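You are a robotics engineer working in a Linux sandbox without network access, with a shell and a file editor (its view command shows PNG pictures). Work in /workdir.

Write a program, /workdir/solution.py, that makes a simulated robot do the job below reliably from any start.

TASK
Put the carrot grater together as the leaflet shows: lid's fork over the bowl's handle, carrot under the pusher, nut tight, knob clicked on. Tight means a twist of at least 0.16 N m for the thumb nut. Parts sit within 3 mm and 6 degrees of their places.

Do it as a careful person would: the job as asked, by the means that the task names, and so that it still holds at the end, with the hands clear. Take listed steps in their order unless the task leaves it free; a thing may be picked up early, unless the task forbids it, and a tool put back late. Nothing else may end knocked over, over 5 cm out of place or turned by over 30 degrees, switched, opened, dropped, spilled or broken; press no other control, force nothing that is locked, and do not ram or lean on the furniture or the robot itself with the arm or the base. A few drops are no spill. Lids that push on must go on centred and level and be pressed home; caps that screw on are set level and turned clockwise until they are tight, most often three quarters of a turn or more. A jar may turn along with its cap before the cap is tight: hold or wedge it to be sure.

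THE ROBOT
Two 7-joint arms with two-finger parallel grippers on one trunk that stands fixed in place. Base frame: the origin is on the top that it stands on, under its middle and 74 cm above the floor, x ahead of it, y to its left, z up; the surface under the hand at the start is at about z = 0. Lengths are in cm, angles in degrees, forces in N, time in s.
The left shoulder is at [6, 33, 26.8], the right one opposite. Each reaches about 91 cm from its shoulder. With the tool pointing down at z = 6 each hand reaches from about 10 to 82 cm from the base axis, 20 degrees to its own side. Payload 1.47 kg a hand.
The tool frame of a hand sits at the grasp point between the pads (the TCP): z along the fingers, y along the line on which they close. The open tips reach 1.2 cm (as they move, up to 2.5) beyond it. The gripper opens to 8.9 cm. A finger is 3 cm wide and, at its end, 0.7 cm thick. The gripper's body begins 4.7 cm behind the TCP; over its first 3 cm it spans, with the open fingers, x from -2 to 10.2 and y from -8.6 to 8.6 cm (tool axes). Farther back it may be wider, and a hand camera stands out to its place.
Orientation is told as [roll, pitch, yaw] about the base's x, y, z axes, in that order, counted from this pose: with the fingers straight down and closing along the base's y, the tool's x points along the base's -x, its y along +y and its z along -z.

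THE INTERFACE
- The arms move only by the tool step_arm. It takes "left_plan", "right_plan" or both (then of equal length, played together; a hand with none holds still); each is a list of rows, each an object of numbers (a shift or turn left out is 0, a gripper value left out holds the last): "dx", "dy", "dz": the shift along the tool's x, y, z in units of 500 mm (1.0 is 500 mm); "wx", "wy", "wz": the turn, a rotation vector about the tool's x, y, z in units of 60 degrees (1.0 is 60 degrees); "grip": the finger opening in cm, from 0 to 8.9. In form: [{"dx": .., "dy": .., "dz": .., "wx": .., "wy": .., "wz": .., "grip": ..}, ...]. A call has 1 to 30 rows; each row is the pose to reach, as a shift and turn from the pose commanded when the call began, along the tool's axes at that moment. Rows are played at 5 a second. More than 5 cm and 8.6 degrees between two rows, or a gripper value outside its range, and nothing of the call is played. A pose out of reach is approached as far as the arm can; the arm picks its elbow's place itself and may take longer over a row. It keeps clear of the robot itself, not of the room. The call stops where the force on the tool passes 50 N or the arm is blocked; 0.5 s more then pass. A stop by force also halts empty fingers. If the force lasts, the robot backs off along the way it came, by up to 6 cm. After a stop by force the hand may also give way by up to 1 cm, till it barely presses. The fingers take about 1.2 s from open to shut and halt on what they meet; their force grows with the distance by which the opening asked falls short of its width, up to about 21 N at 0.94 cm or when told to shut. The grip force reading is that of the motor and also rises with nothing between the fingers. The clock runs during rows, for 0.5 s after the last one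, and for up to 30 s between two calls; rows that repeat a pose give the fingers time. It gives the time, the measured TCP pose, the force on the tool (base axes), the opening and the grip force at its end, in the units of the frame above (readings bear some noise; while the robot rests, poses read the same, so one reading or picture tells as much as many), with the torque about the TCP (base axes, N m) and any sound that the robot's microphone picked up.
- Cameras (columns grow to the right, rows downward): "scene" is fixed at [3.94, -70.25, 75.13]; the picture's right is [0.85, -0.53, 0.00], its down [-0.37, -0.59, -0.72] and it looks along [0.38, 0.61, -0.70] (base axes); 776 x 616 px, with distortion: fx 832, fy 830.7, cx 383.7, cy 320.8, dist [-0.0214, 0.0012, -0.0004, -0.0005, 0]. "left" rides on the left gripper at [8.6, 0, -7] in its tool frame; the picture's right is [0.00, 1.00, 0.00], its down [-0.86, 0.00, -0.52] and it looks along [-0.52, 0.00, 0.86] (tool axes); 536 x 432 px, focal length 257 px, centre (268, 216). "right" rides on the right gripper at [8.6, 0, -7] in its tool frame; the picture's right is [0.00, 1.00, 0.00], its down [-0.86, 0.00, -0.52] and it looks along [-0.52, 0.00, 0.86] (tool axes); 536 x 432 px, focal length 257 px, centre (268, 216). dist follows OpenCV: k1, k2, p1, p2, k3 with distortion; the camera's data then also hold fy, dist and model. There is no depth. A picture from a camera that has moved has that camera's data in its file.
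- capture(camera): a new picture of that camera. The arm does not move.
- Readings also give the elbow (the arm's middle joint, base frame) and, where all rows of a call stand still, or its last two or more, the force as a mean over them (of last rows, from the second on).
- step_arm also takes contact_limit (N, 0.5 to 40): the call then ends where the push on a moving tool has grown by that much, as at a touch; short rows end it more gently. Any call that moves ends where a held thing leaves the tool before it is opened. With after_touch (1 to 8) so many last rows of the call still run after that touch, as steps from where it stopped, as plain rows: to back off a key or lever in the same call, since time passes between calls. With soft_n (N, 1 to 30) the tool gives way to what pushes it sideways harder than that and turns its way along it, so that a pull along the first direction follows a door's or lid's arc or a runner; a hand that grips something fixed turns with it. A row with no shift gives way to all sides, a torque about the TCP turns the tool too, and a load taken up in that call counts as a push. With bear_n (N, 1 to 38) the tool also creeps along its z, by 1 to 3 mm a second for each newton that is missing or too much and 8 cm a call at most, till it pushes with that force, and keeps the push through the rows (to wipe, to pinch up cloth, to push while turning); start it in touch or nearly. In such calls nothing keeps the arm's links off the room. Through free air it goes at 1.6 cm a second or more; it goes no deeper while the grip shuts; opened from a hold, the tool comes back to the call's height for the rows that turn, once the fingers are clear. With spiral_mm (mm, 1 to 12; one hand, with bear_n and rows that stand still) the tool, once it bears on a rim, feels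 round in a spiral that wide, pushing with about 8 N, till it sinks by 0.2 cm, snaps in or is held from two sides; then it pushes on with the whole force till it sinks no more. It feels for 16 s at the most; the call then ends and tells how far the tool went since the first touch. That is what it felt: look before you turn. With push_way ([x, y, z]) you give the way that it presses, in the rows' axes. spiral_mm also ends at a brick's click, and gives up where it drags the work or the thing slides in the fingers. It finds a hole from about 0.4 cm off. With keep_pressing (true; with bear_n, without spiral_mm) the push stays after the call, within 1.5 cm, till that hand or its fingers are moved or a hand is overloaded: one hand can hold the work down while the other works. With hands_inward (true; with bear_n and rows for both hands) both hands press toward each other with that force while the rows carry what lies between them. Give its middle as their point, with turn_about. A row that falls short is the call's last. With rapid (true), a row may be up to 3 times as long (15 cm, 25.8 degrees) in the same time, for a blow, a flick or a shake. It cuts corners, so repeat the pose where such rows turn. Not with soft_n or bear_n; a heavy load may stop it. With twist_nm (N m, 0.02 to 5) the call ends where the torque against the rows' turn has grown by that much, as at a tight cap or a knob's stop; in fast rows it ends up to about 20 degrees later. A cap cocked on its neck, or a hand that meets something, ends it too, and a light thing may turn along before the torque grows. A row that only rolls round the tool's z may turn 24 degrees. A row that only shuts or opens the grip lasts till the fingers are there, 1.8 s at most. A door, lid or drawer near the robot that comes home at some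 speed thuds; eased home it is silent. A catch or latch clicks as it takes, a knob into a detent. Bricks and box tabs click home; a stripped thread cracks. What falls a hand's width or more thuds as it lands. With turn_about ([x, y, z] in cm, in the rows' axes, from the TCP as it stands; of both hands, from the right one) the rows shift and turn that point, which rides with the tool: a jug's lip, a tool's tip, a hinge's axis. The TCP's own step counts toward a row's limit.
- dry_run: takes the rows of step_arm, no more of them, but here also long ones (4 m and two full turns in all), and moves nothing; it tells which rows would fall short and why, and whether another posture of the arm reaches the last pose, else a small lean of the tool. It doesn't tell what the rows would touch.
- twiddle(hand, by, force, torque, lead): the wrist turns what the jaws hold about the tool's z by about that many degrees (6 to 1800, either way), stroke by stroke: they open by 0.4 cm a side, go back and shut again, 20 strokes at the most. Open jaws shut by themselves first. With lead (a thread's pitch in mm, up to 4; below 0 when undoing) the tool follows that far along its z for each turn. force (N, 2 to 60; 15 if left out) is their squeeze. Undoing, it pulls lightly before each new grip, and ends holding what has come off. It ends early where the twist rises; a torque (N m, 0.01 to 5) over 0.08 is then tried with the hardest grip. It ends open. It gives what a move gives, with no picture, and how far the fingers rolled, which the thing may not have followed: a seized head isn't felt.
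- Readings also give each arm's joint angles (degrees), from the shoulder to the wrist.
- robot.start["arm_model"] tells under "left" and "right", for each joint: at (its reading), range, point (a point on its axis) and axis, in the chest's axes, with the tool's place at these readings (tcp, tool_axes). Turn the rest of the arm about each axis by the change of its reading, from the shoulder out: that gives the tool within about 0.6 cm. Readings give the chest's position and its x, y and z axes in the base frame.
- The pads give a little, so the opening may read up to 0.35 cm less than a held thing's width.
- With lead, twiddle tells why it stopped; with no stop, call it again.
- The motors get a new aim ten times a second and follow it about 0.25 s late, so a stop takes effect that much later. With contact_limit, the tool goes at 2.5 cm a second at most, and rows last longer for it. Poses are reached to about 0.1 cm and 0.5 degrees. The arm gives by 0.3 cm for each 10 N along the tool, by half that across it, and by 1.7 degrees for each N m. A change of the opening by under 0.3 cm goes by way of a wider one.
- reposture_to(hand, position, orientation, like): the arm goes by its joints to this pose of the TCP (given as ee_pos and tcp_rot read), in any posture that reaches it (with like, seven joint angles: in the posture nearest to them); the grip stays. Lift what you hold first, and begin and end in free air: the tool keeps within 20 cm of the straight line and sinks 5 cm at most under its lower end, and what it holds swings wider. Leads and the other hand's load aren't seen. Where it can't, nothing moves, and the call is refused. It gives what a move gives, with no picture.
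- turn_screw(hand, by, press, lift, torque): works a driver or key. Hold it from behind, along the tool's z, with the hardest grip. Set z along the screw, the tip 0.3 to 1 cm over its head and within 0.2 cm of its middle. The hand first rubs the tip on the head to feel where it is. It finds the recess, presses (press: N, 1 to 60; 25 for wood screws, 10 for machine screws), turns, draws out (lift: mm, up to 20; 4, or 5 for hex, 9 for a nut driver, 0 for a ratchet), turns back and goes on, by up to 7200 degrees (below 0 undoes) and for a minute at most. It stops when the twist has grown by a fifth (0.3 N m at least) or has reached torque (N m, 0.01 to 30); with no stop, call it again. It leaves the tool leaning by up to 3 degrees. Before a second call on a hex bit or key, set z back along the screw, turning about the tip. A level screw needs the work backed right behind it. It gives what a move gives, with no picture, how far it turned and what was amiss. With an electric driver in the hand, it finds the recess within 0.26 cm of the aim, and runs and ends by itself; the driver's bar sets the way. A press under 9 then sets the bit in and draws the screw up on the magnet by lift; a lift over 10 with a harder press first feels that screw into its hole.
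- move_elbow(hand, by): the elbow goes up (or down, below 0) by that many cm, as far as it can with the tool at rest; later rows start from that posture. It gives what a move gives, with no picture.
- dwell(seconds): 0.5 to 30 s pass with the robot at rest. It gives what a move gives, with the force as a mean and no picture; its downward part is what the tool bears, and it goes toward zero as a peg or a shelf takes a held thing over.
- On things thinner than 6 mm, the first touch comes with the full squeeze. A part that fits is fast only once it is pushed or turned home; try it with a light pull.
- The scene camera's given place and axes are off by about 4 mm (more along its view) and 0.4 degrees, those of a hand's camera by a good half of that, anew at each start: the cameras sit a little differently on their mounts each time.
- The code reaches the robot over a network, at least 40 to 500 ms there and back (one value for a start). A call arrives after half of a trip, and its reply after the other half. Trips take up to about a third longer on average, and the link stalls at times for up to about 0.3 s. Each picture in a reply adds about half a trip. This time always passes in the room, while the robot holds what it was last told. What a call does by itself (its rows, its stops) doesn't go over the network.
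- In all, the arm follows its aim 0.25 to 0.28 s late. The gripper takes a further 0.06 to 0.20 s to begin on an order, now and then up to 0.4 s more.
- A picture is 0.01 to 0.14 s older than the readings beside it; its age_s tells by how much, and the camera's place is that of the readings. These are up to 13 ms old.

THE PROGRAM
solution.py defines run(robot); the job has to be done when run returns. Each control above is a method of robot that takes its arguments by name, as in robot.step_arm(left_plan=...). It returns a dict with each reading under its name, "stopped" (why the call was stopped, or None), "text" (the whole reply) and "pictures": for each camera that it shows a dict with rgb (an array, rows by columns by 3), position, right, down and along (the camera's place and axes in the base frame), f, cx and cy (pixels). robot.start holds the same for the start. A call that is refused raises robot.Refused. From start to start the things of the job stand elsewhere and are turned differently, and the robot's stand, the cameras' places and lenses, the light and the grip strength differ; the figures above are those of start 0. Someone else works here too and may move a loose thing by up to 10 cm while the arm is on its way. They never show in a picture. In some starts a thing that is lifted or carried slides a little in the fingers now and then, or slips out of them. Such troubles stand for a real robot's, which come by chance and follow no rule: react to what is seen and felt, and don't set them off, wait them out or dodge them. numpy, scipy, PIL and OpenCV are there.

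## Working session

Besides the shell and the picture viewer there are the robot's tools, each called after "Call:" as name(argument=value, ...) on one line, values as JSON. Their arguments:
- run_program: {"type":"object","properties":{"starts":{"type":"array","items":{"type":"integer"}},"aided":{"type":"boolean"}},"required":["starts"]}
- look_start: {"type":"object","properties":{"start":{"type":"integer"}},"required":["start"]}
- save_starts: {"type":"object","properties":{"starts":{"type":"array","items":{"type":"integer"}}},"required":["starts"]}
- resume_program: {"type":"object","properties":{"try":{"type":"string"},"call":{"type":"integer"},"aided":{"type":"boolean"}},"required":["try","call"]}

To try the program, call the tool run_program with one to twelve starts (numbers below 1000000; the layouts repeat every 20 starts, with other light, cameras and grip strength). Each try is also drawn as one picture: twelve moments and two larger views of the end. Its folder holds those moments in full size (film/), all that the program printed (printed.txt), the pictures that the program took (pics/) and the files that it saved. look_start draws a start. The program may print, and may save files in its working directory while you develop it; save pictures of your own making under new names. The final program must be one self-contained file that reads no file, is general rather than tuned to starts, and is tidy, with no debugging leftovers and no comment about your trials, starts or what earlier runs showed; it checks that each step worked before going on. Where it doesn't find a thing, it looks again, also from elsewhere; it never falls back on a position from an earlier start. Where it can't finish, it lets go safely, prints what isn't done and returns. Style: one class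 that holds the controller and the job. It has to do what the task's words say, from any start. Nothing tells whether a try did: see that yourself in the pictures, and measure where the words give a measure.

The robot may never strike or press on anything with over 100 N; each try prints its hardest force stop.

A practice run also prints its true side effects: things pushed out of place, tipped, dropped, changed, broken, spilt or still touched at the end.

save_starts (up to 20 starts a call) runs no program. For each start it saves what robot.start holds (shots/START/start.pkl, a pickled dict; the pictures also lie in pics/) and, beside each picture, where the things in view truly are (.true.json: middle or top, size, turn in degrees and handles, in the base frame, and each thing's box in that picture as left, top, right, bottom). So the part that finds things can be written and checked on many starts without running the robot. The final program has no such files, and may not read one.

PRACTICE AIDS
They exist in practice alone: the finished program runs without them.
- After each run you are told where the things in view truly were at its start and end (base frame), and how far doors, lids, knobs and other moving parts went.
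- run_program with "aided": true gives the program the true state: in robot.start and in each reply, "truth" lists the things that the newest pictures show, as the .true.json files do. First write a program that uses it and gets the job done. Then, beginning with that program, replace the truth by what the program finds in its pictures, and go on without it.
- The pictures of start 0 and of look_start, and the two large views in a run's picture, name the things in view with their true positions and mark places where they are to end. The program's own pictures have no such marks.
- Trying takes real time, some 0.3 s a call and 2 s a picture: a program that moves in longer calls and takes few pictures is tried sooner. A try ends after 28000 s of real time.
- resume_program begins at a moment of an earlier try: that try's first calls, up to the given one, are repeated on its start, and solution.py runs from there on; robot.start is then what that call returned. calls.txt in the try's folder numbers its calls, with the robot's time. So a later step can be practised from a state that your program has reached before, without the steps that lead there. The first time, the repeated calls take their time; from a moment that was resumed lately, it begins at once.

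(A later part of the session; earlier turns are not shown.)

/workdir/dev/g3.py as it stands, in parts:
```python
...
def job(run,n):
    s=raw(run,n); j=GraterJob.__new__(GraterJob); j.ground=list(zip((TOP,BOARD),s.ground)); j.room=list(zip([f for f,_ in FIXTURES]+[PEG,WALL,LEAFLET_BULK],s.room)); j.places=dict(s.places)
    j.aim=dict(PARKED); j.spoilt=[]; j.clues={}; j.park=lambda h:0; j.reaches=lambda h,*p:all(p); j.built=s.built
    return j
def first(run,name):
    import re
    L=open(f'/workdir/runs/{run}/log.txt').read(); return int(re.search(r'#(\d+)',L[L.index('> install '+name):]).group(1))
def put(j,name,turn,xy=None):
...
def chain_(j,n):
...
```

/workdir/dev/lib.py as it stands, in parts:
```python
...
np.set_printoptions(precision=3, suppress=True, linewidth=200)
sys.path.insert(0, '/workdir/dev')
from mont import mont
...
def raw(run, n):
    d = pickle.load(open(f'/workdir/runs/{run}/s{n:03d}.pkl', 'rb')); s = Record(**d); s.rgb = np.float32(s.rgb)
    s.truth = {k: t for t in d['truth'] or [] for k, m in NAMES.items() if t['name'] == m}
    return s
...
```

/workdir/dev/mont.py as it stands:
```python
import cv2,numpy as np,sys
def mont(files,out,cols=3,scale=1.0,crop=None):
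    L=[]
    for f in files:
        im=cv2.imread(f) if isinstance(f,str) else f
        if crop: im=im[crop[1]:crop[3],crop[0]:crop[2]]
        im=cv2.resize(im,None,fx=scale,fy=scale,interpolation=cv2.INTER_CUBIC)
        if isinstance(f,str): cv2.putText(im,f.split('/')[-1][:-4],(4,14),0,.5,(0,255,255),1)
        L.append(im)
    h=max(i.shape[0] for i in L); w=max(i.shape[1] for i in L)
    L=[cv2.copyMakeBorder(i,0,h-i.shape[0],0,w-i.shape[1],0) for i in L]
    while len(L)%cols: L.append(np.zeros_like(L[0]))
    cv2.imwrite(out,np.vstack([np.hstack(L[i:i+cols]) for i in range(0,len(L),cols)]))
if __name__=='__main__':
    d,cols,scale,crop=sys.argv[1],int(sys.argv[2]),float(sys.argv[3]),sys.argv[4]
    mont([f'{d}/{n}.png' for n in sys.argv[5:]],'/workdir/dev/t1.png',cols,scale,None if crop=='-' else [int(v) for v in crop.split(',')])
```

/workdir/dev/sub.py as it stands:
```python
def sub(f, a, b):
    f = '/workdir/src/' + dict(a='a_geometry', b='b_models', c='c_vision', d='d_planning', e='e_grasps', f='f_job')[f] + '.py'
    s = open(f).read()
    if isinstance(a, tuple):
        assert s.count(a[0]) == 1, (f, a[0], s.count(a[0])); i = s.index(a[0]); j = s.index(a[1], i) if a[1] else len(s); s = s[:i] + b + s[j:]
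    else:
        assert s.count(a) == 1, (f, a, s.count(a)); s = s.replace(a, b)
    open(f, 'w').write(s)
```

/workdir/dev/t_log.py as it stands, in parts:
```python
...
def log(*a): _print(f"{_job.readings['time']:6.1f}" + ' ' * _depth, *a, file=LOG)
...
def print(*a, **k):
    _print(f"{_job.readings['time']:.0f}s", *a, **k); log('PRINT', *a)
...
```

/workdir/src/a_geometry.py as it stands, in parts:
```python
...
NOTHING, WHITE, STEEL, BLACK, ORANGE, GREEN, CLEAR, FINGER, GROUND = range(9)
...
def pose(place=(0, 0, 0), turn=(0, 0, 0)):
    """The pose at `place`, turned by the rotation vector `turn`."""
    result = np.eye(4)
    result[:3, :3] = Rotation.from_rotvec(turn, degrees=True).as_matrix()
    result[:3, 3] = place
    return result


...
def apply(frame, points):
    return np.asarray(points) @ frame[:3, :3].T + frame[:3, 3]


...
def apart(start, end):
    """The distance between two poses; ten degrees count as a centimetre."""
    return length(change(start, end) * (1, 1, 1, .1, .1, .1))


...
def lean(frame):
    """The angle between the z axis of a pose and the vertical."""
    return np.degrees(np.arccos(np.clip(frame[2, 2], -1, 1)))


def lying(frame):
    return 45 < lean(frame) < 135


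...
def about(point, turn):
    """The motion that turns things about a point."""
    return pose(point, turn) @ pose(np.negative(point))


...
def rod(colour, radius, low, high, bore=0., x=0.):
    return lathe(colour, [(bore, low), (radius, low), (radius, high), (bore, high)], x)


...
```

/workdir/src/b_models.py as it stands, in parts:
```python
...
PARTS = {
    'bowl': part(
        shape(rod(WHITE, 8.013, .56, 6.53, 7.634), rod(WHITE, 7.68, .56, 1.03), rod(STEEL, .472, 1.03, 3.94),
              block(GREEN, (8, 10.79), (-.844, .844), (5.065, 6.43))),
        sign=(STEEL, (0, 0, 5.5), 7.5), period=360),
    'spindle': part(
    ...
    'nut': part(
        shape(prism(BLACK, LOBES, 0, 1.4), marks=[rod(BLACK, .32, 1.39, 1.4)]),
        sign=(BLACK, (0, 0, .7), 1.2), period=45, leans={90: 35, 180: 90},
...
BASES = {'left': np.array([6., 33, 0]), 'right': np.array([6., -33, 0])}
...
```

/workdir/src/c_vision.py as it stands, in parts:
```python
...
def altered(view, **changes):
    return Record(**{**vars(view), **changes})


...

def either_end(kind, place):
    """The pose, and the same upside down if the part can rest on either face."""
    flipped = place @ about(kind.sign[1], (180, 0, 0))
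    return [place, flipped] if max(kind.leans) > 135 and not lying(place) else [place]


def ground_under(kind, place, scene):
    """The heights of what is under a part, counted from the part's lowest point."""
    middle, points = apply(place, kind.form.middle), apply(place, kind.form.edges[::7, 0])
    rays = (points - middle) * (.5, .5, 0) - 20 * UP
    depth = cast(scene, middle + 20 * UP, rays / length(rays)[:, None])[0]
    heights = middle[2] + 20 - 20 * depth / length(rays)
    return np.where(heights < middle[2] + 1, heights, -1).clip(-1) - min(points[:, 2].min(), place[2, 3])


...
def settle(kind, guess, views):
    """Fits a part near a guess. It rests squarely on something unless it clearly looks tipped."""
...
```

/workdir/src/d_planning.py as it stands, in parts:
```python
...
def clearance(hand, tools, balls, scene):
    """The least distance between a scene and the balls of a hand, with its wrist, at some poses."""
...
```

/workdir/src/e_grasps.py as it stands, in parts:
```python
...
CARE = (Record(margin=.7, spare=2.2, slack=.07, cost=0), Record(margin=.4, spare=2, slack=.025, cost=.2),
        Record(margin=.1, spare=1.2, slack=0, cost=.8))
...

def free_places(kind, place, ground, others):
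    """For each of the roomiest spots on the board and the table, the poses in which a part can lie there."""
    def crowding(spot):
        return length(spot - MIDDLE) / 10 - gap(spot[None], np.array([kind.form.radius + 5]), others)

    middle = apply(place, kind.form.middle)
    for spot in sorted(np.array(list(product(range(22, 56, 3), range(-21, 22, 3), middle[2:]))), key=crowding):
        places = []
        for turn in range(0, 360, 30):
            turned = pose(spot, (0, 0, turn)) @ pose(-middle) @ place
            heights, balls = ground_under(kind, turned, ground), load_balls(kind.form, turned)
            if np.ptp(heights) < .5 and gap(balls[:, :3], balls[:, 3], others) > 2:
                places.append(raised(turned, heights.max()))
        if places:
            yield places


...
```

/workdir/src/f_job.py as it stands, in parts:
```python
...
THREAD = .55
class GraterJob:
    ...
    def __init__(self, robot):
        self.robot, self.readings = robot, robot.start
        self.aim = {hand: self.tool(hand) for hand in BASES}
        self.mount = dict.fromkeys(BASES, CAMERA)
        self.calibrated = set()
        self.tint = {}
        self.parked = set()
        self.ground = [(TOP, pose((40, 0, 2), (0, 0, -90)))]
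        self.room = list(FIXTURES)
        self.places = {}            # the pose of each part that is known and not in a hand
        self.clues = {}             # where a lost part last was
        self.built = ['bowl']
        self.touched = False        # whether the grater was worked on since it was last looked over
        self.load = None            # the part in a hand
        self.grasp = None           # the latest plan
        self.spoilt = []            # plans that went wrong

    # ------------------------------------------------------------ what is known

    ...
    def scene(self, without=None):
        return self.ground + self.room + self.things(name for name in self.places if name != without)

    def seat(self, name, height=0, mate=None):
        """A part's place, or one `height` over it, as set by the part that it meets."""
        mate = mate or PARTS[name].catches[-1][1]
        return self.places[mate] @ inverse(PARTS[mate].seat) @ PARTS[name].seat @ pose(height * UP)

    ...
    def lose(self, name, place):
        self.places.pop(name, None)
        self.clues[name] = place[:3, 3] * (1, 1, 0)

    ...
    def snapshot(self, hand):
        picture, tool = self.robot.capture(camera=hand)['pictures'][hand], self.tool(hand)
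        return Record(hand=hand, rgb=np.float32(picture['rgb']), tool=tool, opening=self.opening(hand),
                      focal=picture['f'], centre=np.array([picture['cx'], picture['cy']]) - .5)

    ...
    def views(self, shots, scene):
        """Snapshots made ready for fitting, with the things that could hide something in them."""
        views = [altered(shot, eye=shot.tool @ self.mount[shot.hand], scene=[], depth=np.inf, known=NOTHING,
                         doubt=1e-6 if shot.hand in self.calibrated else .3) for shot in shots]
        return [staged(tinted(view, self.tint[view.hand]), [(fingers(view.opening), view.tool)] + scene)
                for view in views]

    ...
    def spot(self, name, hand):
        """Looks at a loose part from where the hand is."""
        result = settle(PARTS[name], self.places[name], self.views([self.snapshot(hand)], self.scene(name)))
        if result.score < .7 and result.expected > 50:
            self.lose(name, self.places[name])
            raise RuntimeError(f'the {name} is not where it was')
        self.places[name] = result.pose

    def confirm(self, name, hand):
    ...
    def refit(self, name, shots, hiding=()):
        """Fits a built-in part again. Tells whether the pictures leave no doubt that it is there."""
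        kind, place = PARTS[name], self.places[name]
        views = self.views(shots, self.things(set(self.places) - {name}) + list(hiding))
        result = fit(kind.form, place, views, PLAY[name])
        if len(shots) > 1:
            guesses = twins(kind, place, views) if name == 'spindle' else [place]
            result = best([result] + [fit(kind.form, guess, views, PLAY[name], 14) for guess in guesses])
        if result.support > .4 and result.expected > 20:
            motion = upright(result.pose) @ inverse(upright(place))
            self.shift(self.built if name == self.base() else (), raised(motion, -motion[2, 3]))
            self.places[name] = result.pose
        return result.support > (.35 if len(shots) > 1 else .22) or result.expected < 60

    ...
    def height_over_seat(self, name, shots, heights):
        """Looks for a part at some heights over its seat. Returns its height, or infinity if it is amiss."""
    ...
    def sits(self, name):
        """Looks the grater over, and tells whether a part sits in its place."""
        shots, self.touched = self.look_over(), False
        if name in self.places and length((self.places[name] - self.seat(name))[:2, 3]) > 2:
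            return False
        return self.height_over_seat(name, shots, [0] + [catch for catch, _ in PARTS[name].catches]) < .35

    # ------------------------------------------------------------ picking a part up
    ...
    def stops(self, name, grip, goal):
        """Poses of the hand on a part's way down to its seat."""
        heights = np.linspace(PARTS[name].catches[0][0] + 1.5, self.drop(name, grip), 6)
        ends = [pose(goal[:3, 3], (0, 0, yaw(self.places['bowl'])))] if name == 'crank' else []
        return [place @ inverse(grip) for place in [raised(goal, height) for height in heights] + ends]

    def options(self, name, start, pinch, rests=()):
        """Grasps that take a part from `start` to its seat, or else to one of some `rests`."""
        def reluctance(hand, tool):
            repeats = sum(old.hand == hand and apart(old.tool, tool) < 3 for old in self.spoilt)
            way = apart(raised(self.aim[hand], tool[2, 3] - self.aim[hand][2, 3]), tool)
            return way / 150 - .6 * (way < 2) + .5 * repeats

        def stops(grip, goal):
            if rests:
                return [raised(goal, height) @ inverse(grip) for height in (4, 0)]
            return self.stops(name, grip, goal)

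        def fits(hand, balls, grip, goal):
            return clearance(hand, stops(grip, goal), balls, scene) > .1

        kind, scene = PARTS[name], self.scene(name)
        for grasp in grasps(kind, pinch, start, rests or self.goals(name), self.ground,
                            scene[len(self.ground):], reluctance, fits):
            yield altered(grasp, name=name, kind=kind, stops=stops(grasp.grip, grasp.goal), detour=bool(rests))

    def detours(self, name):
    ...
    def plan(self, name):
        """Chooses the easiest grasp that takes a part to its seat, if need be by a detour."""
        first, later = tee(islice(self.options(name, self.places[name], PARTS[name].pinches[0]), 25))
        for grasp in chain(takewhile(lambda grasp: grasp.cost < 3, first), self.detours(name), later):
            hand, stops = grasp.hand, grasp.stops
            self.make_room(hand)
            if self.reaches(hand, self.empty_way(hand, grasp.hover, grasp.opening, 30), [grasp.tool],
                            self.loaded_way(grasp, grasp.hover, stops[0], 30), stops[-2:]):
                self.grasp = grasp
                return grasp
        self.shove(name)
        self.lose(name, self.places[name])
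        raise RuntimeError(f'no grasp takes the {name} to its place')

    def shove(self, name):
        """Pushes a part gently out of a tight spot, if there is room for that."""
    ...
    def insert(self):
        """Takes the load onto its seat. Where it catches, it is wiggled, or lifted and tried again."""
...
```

```bash
cd /workdir && cp -r src keep/src_before048 && cat > /tmp/e.py <<'E'
import sys; sys.path.insert(0,'/workdir/dev')
from sub import sub
sub('c',('def either_end(kind, place):','def ground_under('),'''def upended(kind, place):
    return place @ about(kind.sign[1], (180, 0, 0))


def either_end(kind, place):
    """The pose, and the same upside down if the part can rest on either face."""
    return [place, upended(kind, place)] if max(kind.leans) > 135 and not lying(place) else [place]


''')
sub('b',"marks=[rod(BLACK, .32, 1.39, 1.4)]","marks=[rod(BLACK, .32, 0, .01), rod(BLACK, .32, 1.39, 1.4)]")
sub('f',"""        self.spoilt = []            # plans that went wrong
""","""        self.spoilt = []            # plans that went wrong
        self.refused = []           # plans that the arm could not follow
""")
sub('f','''        result = settle(PARTS[name], self.places[name], self.views([self.snapshot(hand)], self.scene(name)))
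        if result.score < .7 and result.expected > 50:
            self.lose(name, self.places[name])
            raise RuntimeError(f'the {name} is not where it was')
        self.places[name] = result.pose
''','''        kind, place = PARTS[name], self.places[name]
        result = settle(kind, place, self.views([self.snapshot(hand)], self.scene(name)))
        if result.score < .7 and result.expected > 50:
            self.lose(name, place)
            raise RuntimeError(f'the {name} is not where it was')
        mistaken = name == 'nut' and result.pose[:3, 2] @ place[:3, 2] < -.5       # its two faces look alike
        self.places[name] = upended(kind, result.pose) if mistaken else result.pose
''')
sub('f','''        return self.height_over_seat(name, shots, [0] + [catch for catch, _ in PARTS[name].catches]) < .35
''','''        height = self.height_over_seat(name, shots, [0] + [catch for catch, _ in PARTS[name].catches])
        if name == 'nut' and height < -THREAD / 2:      # only upside down does it slide past the thread
            self.places[name] = upended(PARTS[name], self.places[name])
            return False
        return height < .35
''')
sub('f','''            yield altered(grasp, name=name, kind=kind, stops=stops(grasp.grip, grasp.goal), detour=bool(rests))
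''','''            grasp = altered(grasp, name=name, kind=kind, stops=stops(grasp.grip, grasp.goal), detour=bool(rests))
            if not any(alike(old, grasp) and apart(old.stops[-1], grasp.stops[-1]) < 3 for old in self.refused):
                yield grasp
''')
sub('f',"repeats = sum(old.hand == hand and apart(old.tool, tool) < 3 for old in self.spoilt)","repeats = sum(alike(old, Record(hand=hand, tool=tool)) for old in self.spoilt)")
sub('e','def free_places(','''def alike(grasp, other):
    return grasp.hand == other.hand and apart(grasp.tool, other.tool) < 3


def free_places(''')
sub('f','''                self.grasp = grasp
                return grasp
        self.shove(name)
''','''                self.grasp = grasp
                return grasp
            self.refused.append(grasp)
        self.refused = []
        self.shove(name)
''')
E
python3 /tmp/e.py; cat dev/lib.py; cat dev/g1.py; grep -l "height_over_seat nut.*inf" runs/04[467]*/log.txt
```

```text
from scipy.spatial import cKDTree
import pickle, sys, glob, json, time
for f in sorted(glob.glob('/workdir/src/[a-e]_*.py')): exec(compile(open(f).read(), f, 'exec'))
np.set_printoptions(precision=3, suppress=True, linewidth=200)
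sys.path.insert(0, '/workdir/dev')
from mont import mont
if 'agreement' not in dir():
    def agreement(a, b, sides): return 1
NOM = CAMERA
def rtool(r, h):
    tool = pose(r[h + '_ee_pos']); tool[:3, :3] = Rotation.from_euler('xyz', r[h + '_tcp_rot'], degrees=True).as_matrix() @ np.diag([-1., 1, -1]); return tool
def load(f):
    p = pickle.load(open('/workdir/runs/' + f + '.pkl', 'rb')); r = p['read']
    h = min(('left', 'right'), key=lambda h: abs(np.linalg.norm(p['position'] - r[h + '_ee_pos']) - 11.1))
    tool = rtool(r, h)
    return Record(doubt=1e-6, name=f, hand=h, rgb=p['rgb'].astype('f4'), eye=tool @ CAMERA, focal=p['f'], centre=np.array([p['cx'] - .5, p['cy'] - .5]), tool=tool,
                  scene=[(fingers(r[h + '_grip_width']), tool)], truth={t['name']: t for t in p['truth'] or []}, read=r)
def draw(view, form, place, scale=4, pad=12, size=None):
    e = outline(view, form, place)
    if not len(e.points): return np.zeros((10, 10, 3), 'u1')
    lo = np.maximum(e.pixels.min(0) - pad, 0).astype(int); hi = (e.pixels.max(0) + pad).astype(int)
    if size: scale = size / (hi - lo).max()
    im = cv2.resize(view.rgb[lo[1]:hi[1], lo[0]:hi[0], ::-1].clip(0, 255).astype('u1'), None, fx=scale, fy=scale, interpolation=cv2.INTER_CUBIC)
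    for p in e.pixels: cv2.circle(im, tuple(np.round(((p - lo + .5) * scale - .5) * 16).astype(int)), 16, (255, 0, 255), -1, cv2.LINE_AA, 4)
    return im
RUNS = {s: ('027' if s < 3 else '028' if s < 15 else '029') + f'_start{s}' for s in range(20)}
SURVEY = 'sr0 sr1 sr2 sr3 sl0 sl1 sl2 sl3'.split(); CAL = 'cr0 cr1 cr2 cr3 cl0 cl1 cl2 cl3'.split()
NAMES = {'bowl': 'grater bowl', 'spindle': 'drive spindle', 'disc': 'grating disc', 'lid': 'grater lid', 'carrot': 'carrot piece', 'pusher': 'food pusher', 'crank': 'crank arm', 'nut': 'thumb nut', 'knob': 'crank knob', 'board': 'grater board', 'leaflet': 'leaflet'}
def truths(views):
    T = {}
    for v in views:
        for n, t in v.truth.items():
            if t['centre'][2] < 50: T[n] = t
    return {k: T[n] for k, n in NAMES.items() if n in T}
CENTRE = dict(bowl=(1.39, 0, 3.3), spindle=(0, 0, 7.7), disc=(0, 0, .75), lid=(.7, 0, 2.7), carrot=(0, 0, 1.9), pusher=(0, 0, 2.2), crank=(2.74, 0, 1.3), nut=(0, 0, .7), knob=(0, 0, 1.5))
def true_pose(name, t): return pose(t['centre'], (0, 0, t['yaw'])) @ pose(-np.array(CENTRE[name]))
def prepared(s, names=SURVEY + CAL):
    V = [load(f'{RUNS[s]}/{n}') for n in names]
    tint = {h: table_tint([v for v in V if v.hand == h and v.name.split('/')[1][0] == 's']) for h in BASES}
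    V = [tinted(v, tint[v.hand]) for v in V]
    return V
def classes(v):
    pal = np.array([(0, 0, 0), (255, 255, 255), (0, 0, 0), (255, 0, 255), (0, 100, 255), (0, 255, 0), (0, 0, 0), (0, 0, 0), (90, 90, 60)], 'f4')
    return (np.einsum('chw,ck->hwk', np.float32(v.suits), pal).clip(0, 255) * (.4 + .6 * getattr(v, 'open', np.ones(1))[..., None])).astype('u1')
def stage0(v, scene): return staged(altered(v, scene=[], depth=np.inf, known=NOTHING), v.scene + scene)

def calibrated(s):
    import os
    f = f'/tmp/cal{s}.pkl'; V = prepared(s)
    if not os.path.exists(f):
        b = upright(find(PARTS["bowl"], [stage0(altered(v, doubt=.3), FIXTURES + [(TOP, pose((40, 0, 2), (0, 0, -90)))]) for v in V[:4]]).pose); M = {}
        for h in ('right', 'left'):
            r = fit(PARTS['bowl'].form, b, [altered(v, doubt=.3) for v in V if v.hand == h], (1, 1, .3, .01, .01, 5), 14); M[h] = r.remount; b = upright(r.pose)
        pickle.dump((b, M), open(f, 'wb'))
    b, M = pickle.load(open(f, 'rb'))
    return [altered(v, eye=v.eye @ M[v.hand]) for v in V], b, M
def room(s):
    V, b, M = calibrated(s)
    V = [stage0(v, []) for v in V]; W = best_views(LEAFLET, b @ LEAFLET_PLACE, V[:8], 3)
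    lf = max((fit(LEAFLET, b @ pose((dx, 0, 0)) @ LEAFLET_PLACE, W, (1, 2, .3, .1, .5, 2), 14) for dx in range(-6, 7, 2)), key=lambda r: r.support)
    scene = FIXTURES + [(TOP, b), (BOARD, b), (PEG, b), (WALL, b), (LEAFLET_BULK, lf.pose), (PARTS['bowl'].form, b)]
    return [staged(v, scene) for v in V], b, M, scene
def err(name, p, t):
    c = apply(p, CENTRE[name]) - t['centre']; k = PARTS[name]
    yaw = wrapped(bearing(p[:2, 0]) - t['yaw'], k.period) if k.period and t['tilt'] < 20 else 0
    return length(c), yaw, lean(p) - t['tilt']

def snap(run, n, without=None):
    d = pickle.load(open(f'/workdir/runs/{run}/s{n:03d}.pkl', 'rb')); s = Record(**d); s.rgb = np.float32(s.rgb)
    s.truth = {k: t for t in d['truth'] or [] for k, m in NAMES.items() if t['name'] == m}
    scene = [(fingers(s.opening), s.tool)] + list(zip((TOP, BOARD), s.ground)) + [(PARTS[k].form, p) for k, p in s.places.items() if k != without]
    s.eye = s.tool @ s.mount[s.hand]; s.tints = s.tint; s.doubt = 1e-6; s.scene = []; s.depth = np.inf; s.known = NOTHING
    if s.hand not in s.tints: return None
    return staged(tinted(s, s.tints[s.hand]), scene)

def raw(run, n):
    d = pickle.load(open(f'/workdir/runs/{run}/s{n:03d}.pkl', 'rb')); s = Record(**d); s.rgb = np.float32(s.rgb)
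    s.truth = {k: t for t in d['truth'] or [] for k, m in NAMES.items() if t['name'] == m}
    return s
def view_of(s, tint, mount, scene, doubt=1e-6):
    return staged(tinted(altered(s, doubt=doubt, eye=s.tool @ mount, scene=[], depth=np.inf, known=NOTHING), tint), [(fingers(s.opening), s.tool)] + scene)
def PP(T): return f'{T[:3, 3].round(2)} y{yaw(T):.1f} l{lean(T):.1f}'
import sys; sys.path.insert(0,'/workdir/dev')
from lib import *
exec(open('/workdir/src/f_job.py').read())
from multiprocessing import Pool
def TT(T): return f'h{yaw(T @ attitude(0)):.0f} t{np.degrees(np.arctan2(-T[2, 0],-T[2,2])):.0f}'
def one(s):
    b,M=pickle.load(open(f'/tmp/cal{s}.pkl','rb')); j=GraterJob.__new__(GraterJob)
    from layouts import L
    lf=L[s].get('leaflet'); dx=-(lf['centre'][1]-b[1,3]) if lf else 0
    j.ground=[(TOP,b),(BOARD,b)]; j.room=FIXTURES+[(PEG,b),(WALL,b),(LEAFLET_BULK,b@pose((dx,0,0))@LEAFLET_PLACE)]
    j.places=dict(pickle.load(open(f'/tmp/parts{s}.pkl','rb')),bowl=b); j.park=lambda h:0; j.reaches=lambda h,*p:all(p); o=f'{s:2d}'
    j.aim=dict(PARKED); j.spoilt=[]; j.clues={}
    for n in STEPS:
        t0=time.time()
        try:
            for _ in range(2):
                p=j.plan(n); o+=f' |{n[:2]} {p.hand[0]} {TT(p.tool)}>{TT(p.goal@inverse(p.grip))}'+{2.2:'',2.0:'?',1.2:'!'}[round(p.opening-p.pinch.width,1)]
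                if p.cost>1.8: o+=f' c{p.cost:.1f}'
                if not p.detour: break
                o+=f' VIA{p.pinch.width} {p.goal[:3,3].round(1)}'; j.places[n]=p.goal
            j.aim=dict(PARKED); j.aim[p.hand]=b@pose(22*UP)@attitude(105)
        except RuntimeError: o+=f' |{n} NONE'
        if time.time()-t0>3: o+=f' ({time.time()-t0:.0f}s)'
        j.places[n]=j.seat(n)
    return o
with Pool(2) as p:
    for o in p.imap(one,[int(a) for a in sys.argv[1:]] or range(20)): print(o)
runs/046_start2014/log.txt
```

```bash
cd /workdir && export OMP_NUM_THREADS=1 OPENBLAS_NUM_THREADS=1 && cat > /tmp/e.py <<'E'
import sys; sys.path.insert(0,'/workdir/dev')
from sub import sub
sub('f',"grasp.stops[-1]) < 3 for old","grasp.stops[-1]) < 1 for old")
E
python3 /tmp/e.py; sed -i 's/j.spoilt=\[\];/j.spoilt=[]; j.refused=[]; j.shove=lambda n:0;/' dev/g1.py dev/g3.py; cat > /tmp/t5.py <<'E'
import sys; sys.path.insert(0,'/workdir/dev')
from g3 import *
import re
def one(run):
    L=open(f'/workdir/runs/{run}/log.txt').read()
    if 'sits nut = True' not in L: return run
    ns=[int(x) for x in re.findall(r'#(\d+) ',L[:L.index('sits nut = True')])][-3:]
    j=job(run,ns[-1]); k=PARTS['nut']; o=run
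    s=raw(run,ns[-1]); j.mount=s.mount; j.tint=s.tint; j.calibrated=set(BASES)
    shots=[raw(run,n) for n in ns]
    o+=f" h {j.height_over_seat('nut',shots,[0,.58]):.2f}"
    place=upended(k,j.places['nut'])
    for sh in shots:
        r=settle(k,place,j.views([sh],j.scene('nut')))
        o+=f' [{(apply(r.pose,k.sign[1])-apply(place,k.sign[1])).round(2)} l{lean(r.pose):.0f} s{r.support:.2f} {r.score:.2f}]'
    j.places['nut']=upended(k,pose(j.seat('nut',-.42)[:3,3]))
    return o+'\n    '+chain_(j,'nut')
with Pool(2) as p:
    for o in p.imap(one,[r.split('/')[-1] for r in sorted(glob.glob('/workdir/runs/047*'))]): print(o,flush=True)
E
python3 /tmp/t5.py
```

```text
047_start1003 h 0.11 [[-0.04  0.04  0.12] l1 s0.62 1.05] [[0.   0.01 0.02] l1 s0.58 0.95] [[ 0.21 -0.28  0.44] l0 s0.65 1.08]
    nut [39.14 -1.9  17.48] y0.0 l180.0: | l w2.48 s2.2 [38.7 -0.3 17.4] h105 t55 > [25.3  6.6  3.9] h-120 t-35 c1.8 (3s) | l w2.48 s2.0 [24.2  4.6  4. ] h-120 t45 > [38.7 -0.2 18.8] h-75 t-45 c2.4 (0s)
047_start1005 h 0.16 [[0.01 0.28 0.39] l0 s0.62 1.02] [[-0.03 -0.02 -0.05] l1 s0.66 1.08] [[-0.01  0.01 -0.01] l1 s0.69 1.11]
    nut [ 39.17 -16.97  17.39] y0.0 l180.0: | r w2.48 s2.2 [ 39.2 -19.   17.3] h-90 t55 > [36.4  3.3  4.3] h-30 t-35 c1.5 (2s) | r w2.48 s2.2 [38.3  2.3  3.9] h150 t-35 > [ 38.4 -15.6  18.6] h120 t55 c2.4 (0s)
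047_start1009 h -0.42 [[ 0.01 -0.09 -0.12] l3 s0.67 1.05] [[-0.11  0.   -0.15] l5 s0.68 1.08] [[-0.04  0.05 -0.09] l4 s0.65 1.02]
    nut [ 39.19 -16.96  17.5 ] y0.0 l180.0: | r w2.48 s2.2 [ 39.2 -19.   17.4] h-90 t55 > [36.4  3.3  4.3] h-30 t-35 c1.5 (2s) | r w2.48 s2.2 [38.3  2.3  3.9] h150 t-35 > [ 38.4 -15.6  18.7] h120 t55 c2.4 (0s)
047_start1011
047_start1017 h 0.08 [[-0.02 -0.04 -0.04] l2 s0.57 0.99] [[0.31 0.09 0.47] l0 s0.47 0.83] [[ 0.02 -0.02 -0.01] l1 s0.67 1.10]
    nut [39.2  -1.92 17.57] y0.0 l180.0: | l w2.48 s2.2 [38.8 -0.3 17.5] h105 t55 > [25.3  6.6  3.9] h-120 t-35 c1.8 (2s) | l w2.48 s2.0 [24.2  4.6  4. ] h-120 t45 > [38.8 -0.2 18.9] h-75 t-45 c2.4 (0s)
047_start1032 h 0.21 [[0.02 0.28 0.33] l0 s0.56 0.96] [[0.21 0.04 0.33] l0 s0.51 0.91] [[-0.02 -0.03  0.02] l3 s0.65 1.04]
    nut [39.37 -1.93 17.42] y0.0 l180.0: | l w2.48 s2.2 [38.9 -0.3 17.4] h105 t55 > [25.3  6.6  3.9] h-120 t-35 c1.8 (2s) | l w2.48 s2.0 [24.2  4.6  4. ] h-120 t45 > [38.9 -0.2 18.8] h-75 t-45 c2.4 (0s)
047_start1042 h 0.12 [[-0.04 -0.12 -0.09] l1 s0.60 1.00] [[-0.06  0.   -0.07] l1 s0.57 0.94] [[-0.01  0.06 -0.12] l1 s0.67 1.06]
    nut [ 39.18 -11.88  17.54] y0.0 l180.0: | r w2.48 s2.2 [ 39.2 -13.5  17.5] h-90 t55 > [37.6  5.7  3.9] h150 t-35 c1.7 (2s) | r w2.48 s2.2 [35.7  6.7  3.9] h-30 t-35 > [ 38.  -10.7  18.7] h135 t55 c2.2 (0s)
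047_start1070 h 0.05 [[-0.01 -0.14 -0.19] l2 s0.56 0.96] [[-0.18 -0.03 -0.25] l1 s0.59 1.01] [[-0.09  0.18 -0.3 ] l1 s0.65 1.04]
    nut [ 39.2  -16.94  17.53] y0.0 l180.0: | r w2.48 s2.2 [ 39.2 -19.   17.5] h-90 t55 > [36.4  3.3  4.3] h-30 t-35 c1.5 (2s) | r w2.48 s2.2 [38.3  2.3  3.9] h150 t-35 > [ 38.4 -15.5  18.7] h120 t55 c2.4 (0s)
047_start1072 h 0.14 [[-0.04  0.    0.05] l1 s0.70 1.12] [[0.26 0.12 0.42] l0 s0.52 0.88] [[ 0.24 -0.22  0.41] l0 s0.57 0.99]
    nut [39.19 -1.98 17.47] y0.0 l180.0: | l w2.48 s2.2 [38.8 -0.4 17.4] h105 t55 > [25.3  6.6  3.9] h-120 t-35 c1.8 (2s) | l w2.48 s2.0 [24.2  4.6  4. ] h-120 t45 > [38.7 -0.3 18.8] h-75 t-45 c2.4 (0s)
047_start1094 h 0.12 [[-0.01  0.03  0.03] l1 s0.67 1.09] [[0.28 0.07 0.43] l0 s0.44 0.74] [[-0.02  0.03 -0.05] l1 s0.65 1.05]
    nut [39.3   8.07 17.44] y0.0 l180.0: | l w2.48 s2.2 [39.3 10.1 17.4] h90 t55 > [30.4 -8.7  4.3] h-30 t-35 c1.8 (2s) | r w2.48 s2.2 [32.3 -9.7  3.9] h-30 t35 > [37.7  8.5 18.6] h-15 t-55 c2.3 (0s)
047_start2014 h 0.10 [[-0.02  0.02  0.02] l1 s0.58 1.00] [[0.1  0.03 0.15] l2 s0.55 0.89] [[ 0.    0.   -0.02] l1 s0.65 1.08]
    nut [39.24  8.01 17.44] y0.0 l180.0: | l w2.48 s2.2 [39.2 10.  17.4] h90 t55 > [30.4 -8.7  4.3] h-30 t-35 c1.8 (2s) | r w2.48 s2.2 [32.3 -9.7  3.9] h-30 t35 > [37.7  8.4 18.6] h-15 t-55 c2.3 (0s)
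047_start93 h -0.00 [[-0.01  0.03  0.03] l3 s0.54 0.92] [[-0.01 -0.01 -0.02] l3 s0.61 1.01] [[-0.04  0.09 -0.13] l1 s0.52 0.91]
    nut [ 39.25 -17.    17.55] y0.0 l180.0: | r w2.48 s2.2 [ 39.2 -19.   17.5] h-90 t55 > [36.4  3.3  4.3] h-30 t-35 c1.5 (2s) | r w2.48 s2.2 [38.3  2.3  3.9] h150 t-35 > [ 38.4 -15.6  18.7] h120 t55 c2.4 (0s)
```

```bash
cd /workdir && export OMP_NUM_THREADS=1 OPENBLAS_NUM_THREADS=1 && cat > /tmp/e.py <<'E'
import sys; sys.path.insert(0,'/workdir/dev')
from sub import sub
sub('e',"for spare in (.5, 1, care.spare)] for care in CARE]","for spare in (-.5, .5, 1, care.spare)] for care in CARE]")
sub('e',"(hand, grasp, _), (narrow, _, wide) = options[option], balls[level]","(hand, grasp, _), (shut, narrow, _, wide) = options[option], balls[level]")
sub('e',"""                and clearance(hand, tools, wide, ground + itself) > .1)""","""                and clearance(hand, tools, wide, ground + itself) > .1
                and clearance(hand, tools[0], shut, others) > .1)""")
sub('e',"fits(hand, balls[level][1], inverse","fits(hand, balls[level][2], inverse")
E
python3 /tmp/e.py; python3 /tmp/t5.py | grep '^  ' ; python3 dev/g1.py; cat /tmp/t2.py
```

```text
    nut [39.14 -1.9  17.48] y0.0 l180.0: | l w2.48 s2.2 [38.6  0.1 18.2] h105 t55 > [25.7  7.2  4.3] h-120 t-35 c2.2 (3s) | l w2.48 s2.0 [24.2  4.6  4. ] h-120 t45 > [38.7 -0.2 18.8] h-75 t-45 c2.4 (0s)
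    nut [ 39.17 -16.97  17.39] y0.0 l180.0: | r w2.48 s1.2 [ 38.6 -15.   18.1] h105 t55 > [35.8  3.7  4.3] h-30 t-35 c2.7 (5s) | r w2.48 s2.2 [38.4  2.2  3.9] h150 t-45 > [ 40.1 -18.5  18.7] h-60 t45 c2.7 (0s)
    nut [ 39.19 -16.96  17.5 ] y0.0 l180.0: | r w2.48 s2.0 [ 39.7 -15.   18.2] h75 t55 > [35.8  3.7  4.3] h-30 t-35 c2.4 (4s) | r w2.48 s2.2 [38.3  2.3  3.9] h150 t-35 > [ 38.4 -15.6  18.7] h120 t55 c2.4 (0s)
    nut [39.2  -1.92 17.57] y0.0 l180.0: | l w2.48 s2.2 [39.7  0.  18.3] h75 t55 > [25.7  7.2  4.3] h-120 t-35 c2.2 (3s) | l w2.48 s2.0 [24.2  4.6  4. ] h-120 t45 > [38.8 -0.2 18.9] h-75 t-45 c2.4 (0s)
    nut [39.37 -1.93 17.42] y0.0 l180.0: NONE (29s)
    nut [ 39.18 -11.88  17.54] y0.0 l180.0: | r w2.48 s2.2 [ 37.7 -10.4  18.2] h135 t55 > [38.2  5.3  4.3] h150 t-35 c2.2 (3s) | r w2.48 s2.2 [35.7  6.7  3.9] h-30 t-35 > [ 38.  -10.7  18.7] h135 t55 c2.2 (0s)
    nut [ 39.2  -16.94  17.53] y0.0 l180.0: | r w2.48 s2.2 [ 39.2 -14.9  18.2] h90 t55 > [35.8  3.7  4.3] h-30 t-35 c2.0 (3s) | r w2.48 s2.2 [38.3  2.3  3.9] h150 t-35 > [ 38.4 -15.5  18.7] h120 t55 c2.4 (0s)
    nut [39.19 -1.98 17.47] y0.0 l180.0: | l w2.48 s2.2 [38.7 -0.  18.2] h105 t55 > [25.7  7.2  4.3] h-120 t-35 c2.2 (3s) | l w2.48 s2.0 [24.2  4.6  4. ] h-120 t45 > [38.7 -0.3 18.8] h-75 t-45 c2.4 (0s)
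    nut [39.3   8.07 17.44] y0.0 l180.0: | l w2.48 s2.2 [38.8 10.  18.1] h105 t55 > [29.8 -8.3  4.3] h-30 t-35 c2.1 (3s) | r w2.48 s2.2 [32.4 -9.8  3.9] h150 t-45 > [39.8  6.4 18.8] h-75 t45 c2.8 (0s)
    nut [39.24  8.01 17.44] y0.0 l180.0: | l w2.48 s2.0 [39.2 10.  18.1] h90 t55 > [29.8 -8.3  4.3] h-30 t-35 c2.3 (4s) | r w2.48 s2.2 [32.3 -9.7  3.9] h-30 t35 > [37.7  8.4 18.6] h-15 t-55 c2.3 (0s)
    nut [ 39.25 -17.    17.55] y0.0 l180.0: | r w2.48 s2.2 [ 39.2 -15.   18.2] h90 t55 > [35.8  3.7  4.3] h-30 t-35 c2.0 (3s) | r w2.48 s2.2 [38.3  2.3  3.9] h150 t-35 > [ 38.4 -15.6  18.7] h120 t55 c2.4 (0s)
 0 |sp l h14 t0>h-45 t-0? |di r h-116 t40>h-165 t40 |li l h-111 t30>h75 t30? |ca r h-3 t22>h-3 t22 VIA2.7 [ 38.9 -21.1   2.2] |ca l h-3 t-33>h90 t55 |pu l h-24 t0>h-30 t0 |cr l h40 t0>h-105 t-0 |nu l h-53 t-0>h-45 t0 |kn r h-5 t15>h-45 t15
 1 |sp l h5 t-15>h-60 t-15? |di r h-28 t44>h165 t40 |li l h109 t15>h45 t15? |ca l h-38 t-0>h-30 t-0 |pu l h17 t-0>h-30 t0 |cr l h-86 t-0>h-75 t0 |nu r h0 t30>h165 t30 |kn r h54 t0>h45 t-0
 2 |sp l h10 t-15>h-60 t-15? |di r h-79 t40>h165 t40 |li l h57 t30>h30 t30? |ca r h-29 t40>h135 t40 |pu l h-68 t-15>h-45 t-15 |cr l h-149 t0>h-105 t-0? |nu r h-19 t30>h120 t30 |kn r h-21 t15>h75 t15
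 3 |sp l h-18 t0>h-45 t-0? |di r h-80 t40>h-60 t40 |li l h27 t15>h45 t15? |ca r h1 t22>h91 t22 VIA2.7 [22.  10.9  2.3] |ca l h-89 t43>h-105 t-45? c2.4 |pu l h11 t-0>h-45 t-0 |cr r h8 t30>h-60 t30 |nu r h18 t-0>h45 t-0 |kn r h-19 t15>h105 t15
 4 |sp l h-45 t0>h-45 t-0? |di r h-31 t45>h-180 t40 |li l h-31 t15>h45 t15? |ca l h-35 t0>h-30 t-0 |pu l h1 t-0>h-30 t-0 |cr l h-121 t-0>h75 t-0 |nu r h100 t0>h45 t0 |kn r h-165 t30>h-60 t30
 5 |sp l h-1 t-15>h-60 t-15? |di r h-138 t40>h150 t40 |li r h131 t15>h60 t15? |ca r h-22 t-0>h30 t-0 |pu r h20 t-0>h30 t0 |cr r h103 t30>h60 t30 |nu r h50 t-0>h30 t0? |kn r h2 t30>h-45 t30
 6 |sp l h-15 t-15>h-45 t-15? |di r h-77 t40>h180 t40 |li l h-83 t40>h165 t40? |ca r h-14 t15>h120 t15 |pu r h39 t-15>h45 t-15 |cr r h46 t30>h105 t30 |nu r h11 t-0>h45 t-0 |kn r h1 t2>h31 t2? VIA2.34 [32.3 12.8  2.2] |kn r h-149 t42>h60 t-45
 7 |sp l h-84 t-43>h150 t55 c2.2 |di r h10 t40>h105 t40 |li l h-82 t-15>h-90 t-15? |ca r h2 t22>h2 t22 VIA2.7 [35.9  3.1  2.3] |ca l h2 t-33>h105 t55 c1.9 |pu l h-68 t-15>h-60 t-15 |cr r h68 t30>h60 t30 |nu r h67 t15>h75 t15? |kn r h15 t30>h-45 t30
 8 |sp l h-12 t-0>h-45 t-0? |di r h-69 t40>h165 t40 |li l h-93 t10>h60 t15? |ca r h3 t15>h150 t15 |pu r h69 t-15>h60 t-15 |cr r h99 t40>h-90 t40! c2.2 |nu r h51 t0>h45 t-0? |kn r h30 t-0>h45 t-0
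 9 |sp l h-18 t-15>h-60 t-15? |di r h-128 t40>h135 t40 |li r h151 t15>h120 t15? |ca r h-14 t30>h105 t30 |pu r h19 t0>h30 t0 |cr r h-46 t0>h75 t-0 |nu r h2 t30>h105 t30 |kn r h1 t30>h-45 t30
10 |sp l h-40 t-15>h-60 t-15? |di r h-106 t40>h150 t40 |li r h150 t15>h45 t15? |ca r h-31 t0>h30 t-0 |pu r h39 t0>h30 t-0 |cr r h-35 t15>h-75 t15 |nu r h-32 t-0>h30 t0 |kn r h-30 t30>h-45 t30
11 |sp l h-91 t-43>h105 t55 c2.2 |di r h-146 t44>h-60 t40 |li l h-39 t15>h45 t15? |ca r h31 t0>h45 t-0 |pu l h-45 t-0>h-45 t-0 |cr l h-29 t0>h-75 t0 |nu r h46 t0>h45 t-0 |kn r h15 t15>h105 t15
12 |sp l h-7 t0>h-45 t-0? |di r h-41 t43>h-60 t40 |li l h7 t15>h45 t15? |ca l h-35 t-15>h-75 t-15 |pu l h-29 t0>h-45 t0 |cr r h90 t40>h45 t40! c2.9 (5s) |nu r h14 t-0>h45 t0 |kn r h29 t15>h105 t15
13 |sp r h39 t-15>h45 t-15? |di r h77 t40>h105 t40 |li r h138 t15>h60 t15? |ca r h-89 t43>h75 t-45? c2.6 |pu l h-1 t-15>h-60 t-15 |cr r h-19 t30>h-60 t30 |nu r h24 t0>h30 t-0 |kn r h-21 t0>h15 t-0
14 |sp l h-17 t-15>h-15 t-15? |di r h134 t35>h-180 t40 |li l h-93 t15>h45 t15? |ca r h2 t2>h2 t2 VIA2.7 [ 44.9 -14.9   2.2] |ca l h2 t-33>h90 t55 |pu l h3 t-0>h-30 t-0 |cr l h-17 t0>h-90 t-0 |nu r h4 t-0>h45 t-0 |kn r h45 t0>h45 t-0
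15 |sp l h-2 t-15>h-60 t-15? |di r h-95 t40>h180 t40 |li l h36 t15>h45 t15? |ca l h-30 t-0>h-45 t0 |pu l h-22 t-0>h-45 t-0 |cr r h-50 t30>h-60 t30 |nu r h135 t0>h45 t-0 |kn r h-0 t15>h105 t15
16 |sp l h-89 t-43>h90 t55 c2.4 |di r h-74 t40>h-165 t40 |li l h-102 t40>h165 t40? |ca r h-18 t30>h150 t30 |pu l h72 t-0>h-45 t-0 |cr r h58 t-0>h75 t-0 |nu r h19 t15>h-30 t15 |kn r h-15 t15>h-15 t15
17 |sp l h-32 t-15>h-60 t-15? |di r h67 t35>h150 t40 |li l h-72 t40>h165 t40? |ca l h-31 t-0>h-45 t0 |pu l h29 t0>h-45 t-0 |cr l h9 t0>h-105 t-0 |nu r h-19 t-0>h45 t-0 |kn r h21 t30>h-60 t30
18 |sp l h-46 t0>h-45 t-0? |di r h-6 t41>h165 t40 |li l h46 t15>h45 t15? |ca l h0 t-15>h-75 t-15 |pu l h91 t38>h-60 t-45 c2.0 |cr r h-16 t-0>h105 t0 |nu r h32 t30>h165 t30 |kn r h135 t15>h-45 t15
19 |sp l h-3 t-12>h-93 t-12? VIA2.24 [22.4  7.6  3.3] |sp r h87 t-43>h-180 t55 c3.2 |di r h61 t33>h135 t40 |li l h-76 t-15>h-75 t-15? |ca r h-49 t30>h-60 t30 |pu l h93 t38>h-90 t-45 c1.9 |cr l h-123 t30>h-120 t30? c1.9 |nu r h26 t-0>h45 t-0 |kn r h2 t15>h-30 t15
import sys; sys.path.insert(0,'/workdir/dev')
from g3 import *
def one(a):
    run,name,turn,xy=a
    j=job(run,first(run,name)); put(j,name,turn,xy if xy is None else j.places['bowl'][:2,3]+xy)
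    return run[4:]+' '+chain_(j,name)
flip=pose(turn=(0,-9.5,0))@pose(turn=(180,0,0))
A=[('037_start61','crank',spin(h)@flip,None) for h in (0,100,200)]+[('044_start1094','crank',spin(12)@flip,np.array([0,-33])),('037_start70','crank',spin(290)@flip,None)]
A+=[('044_start1042','crank',spin(-82),np.array([-9.2,-.2])),('037_start61','nut',spin(0),np.array([-9.4,0])),('037_start63','nut',spin(0),np.array([-6.6,-6.6])),('037_start63','knob',spin(0),np.array([-6.6,-6.6])),('037_start63','carrot',spin(0),np.array([-6.8,-6.8]))]
with Pool(2) as p:
    for o in p.imap(one,A): print(o,flush=True)
```

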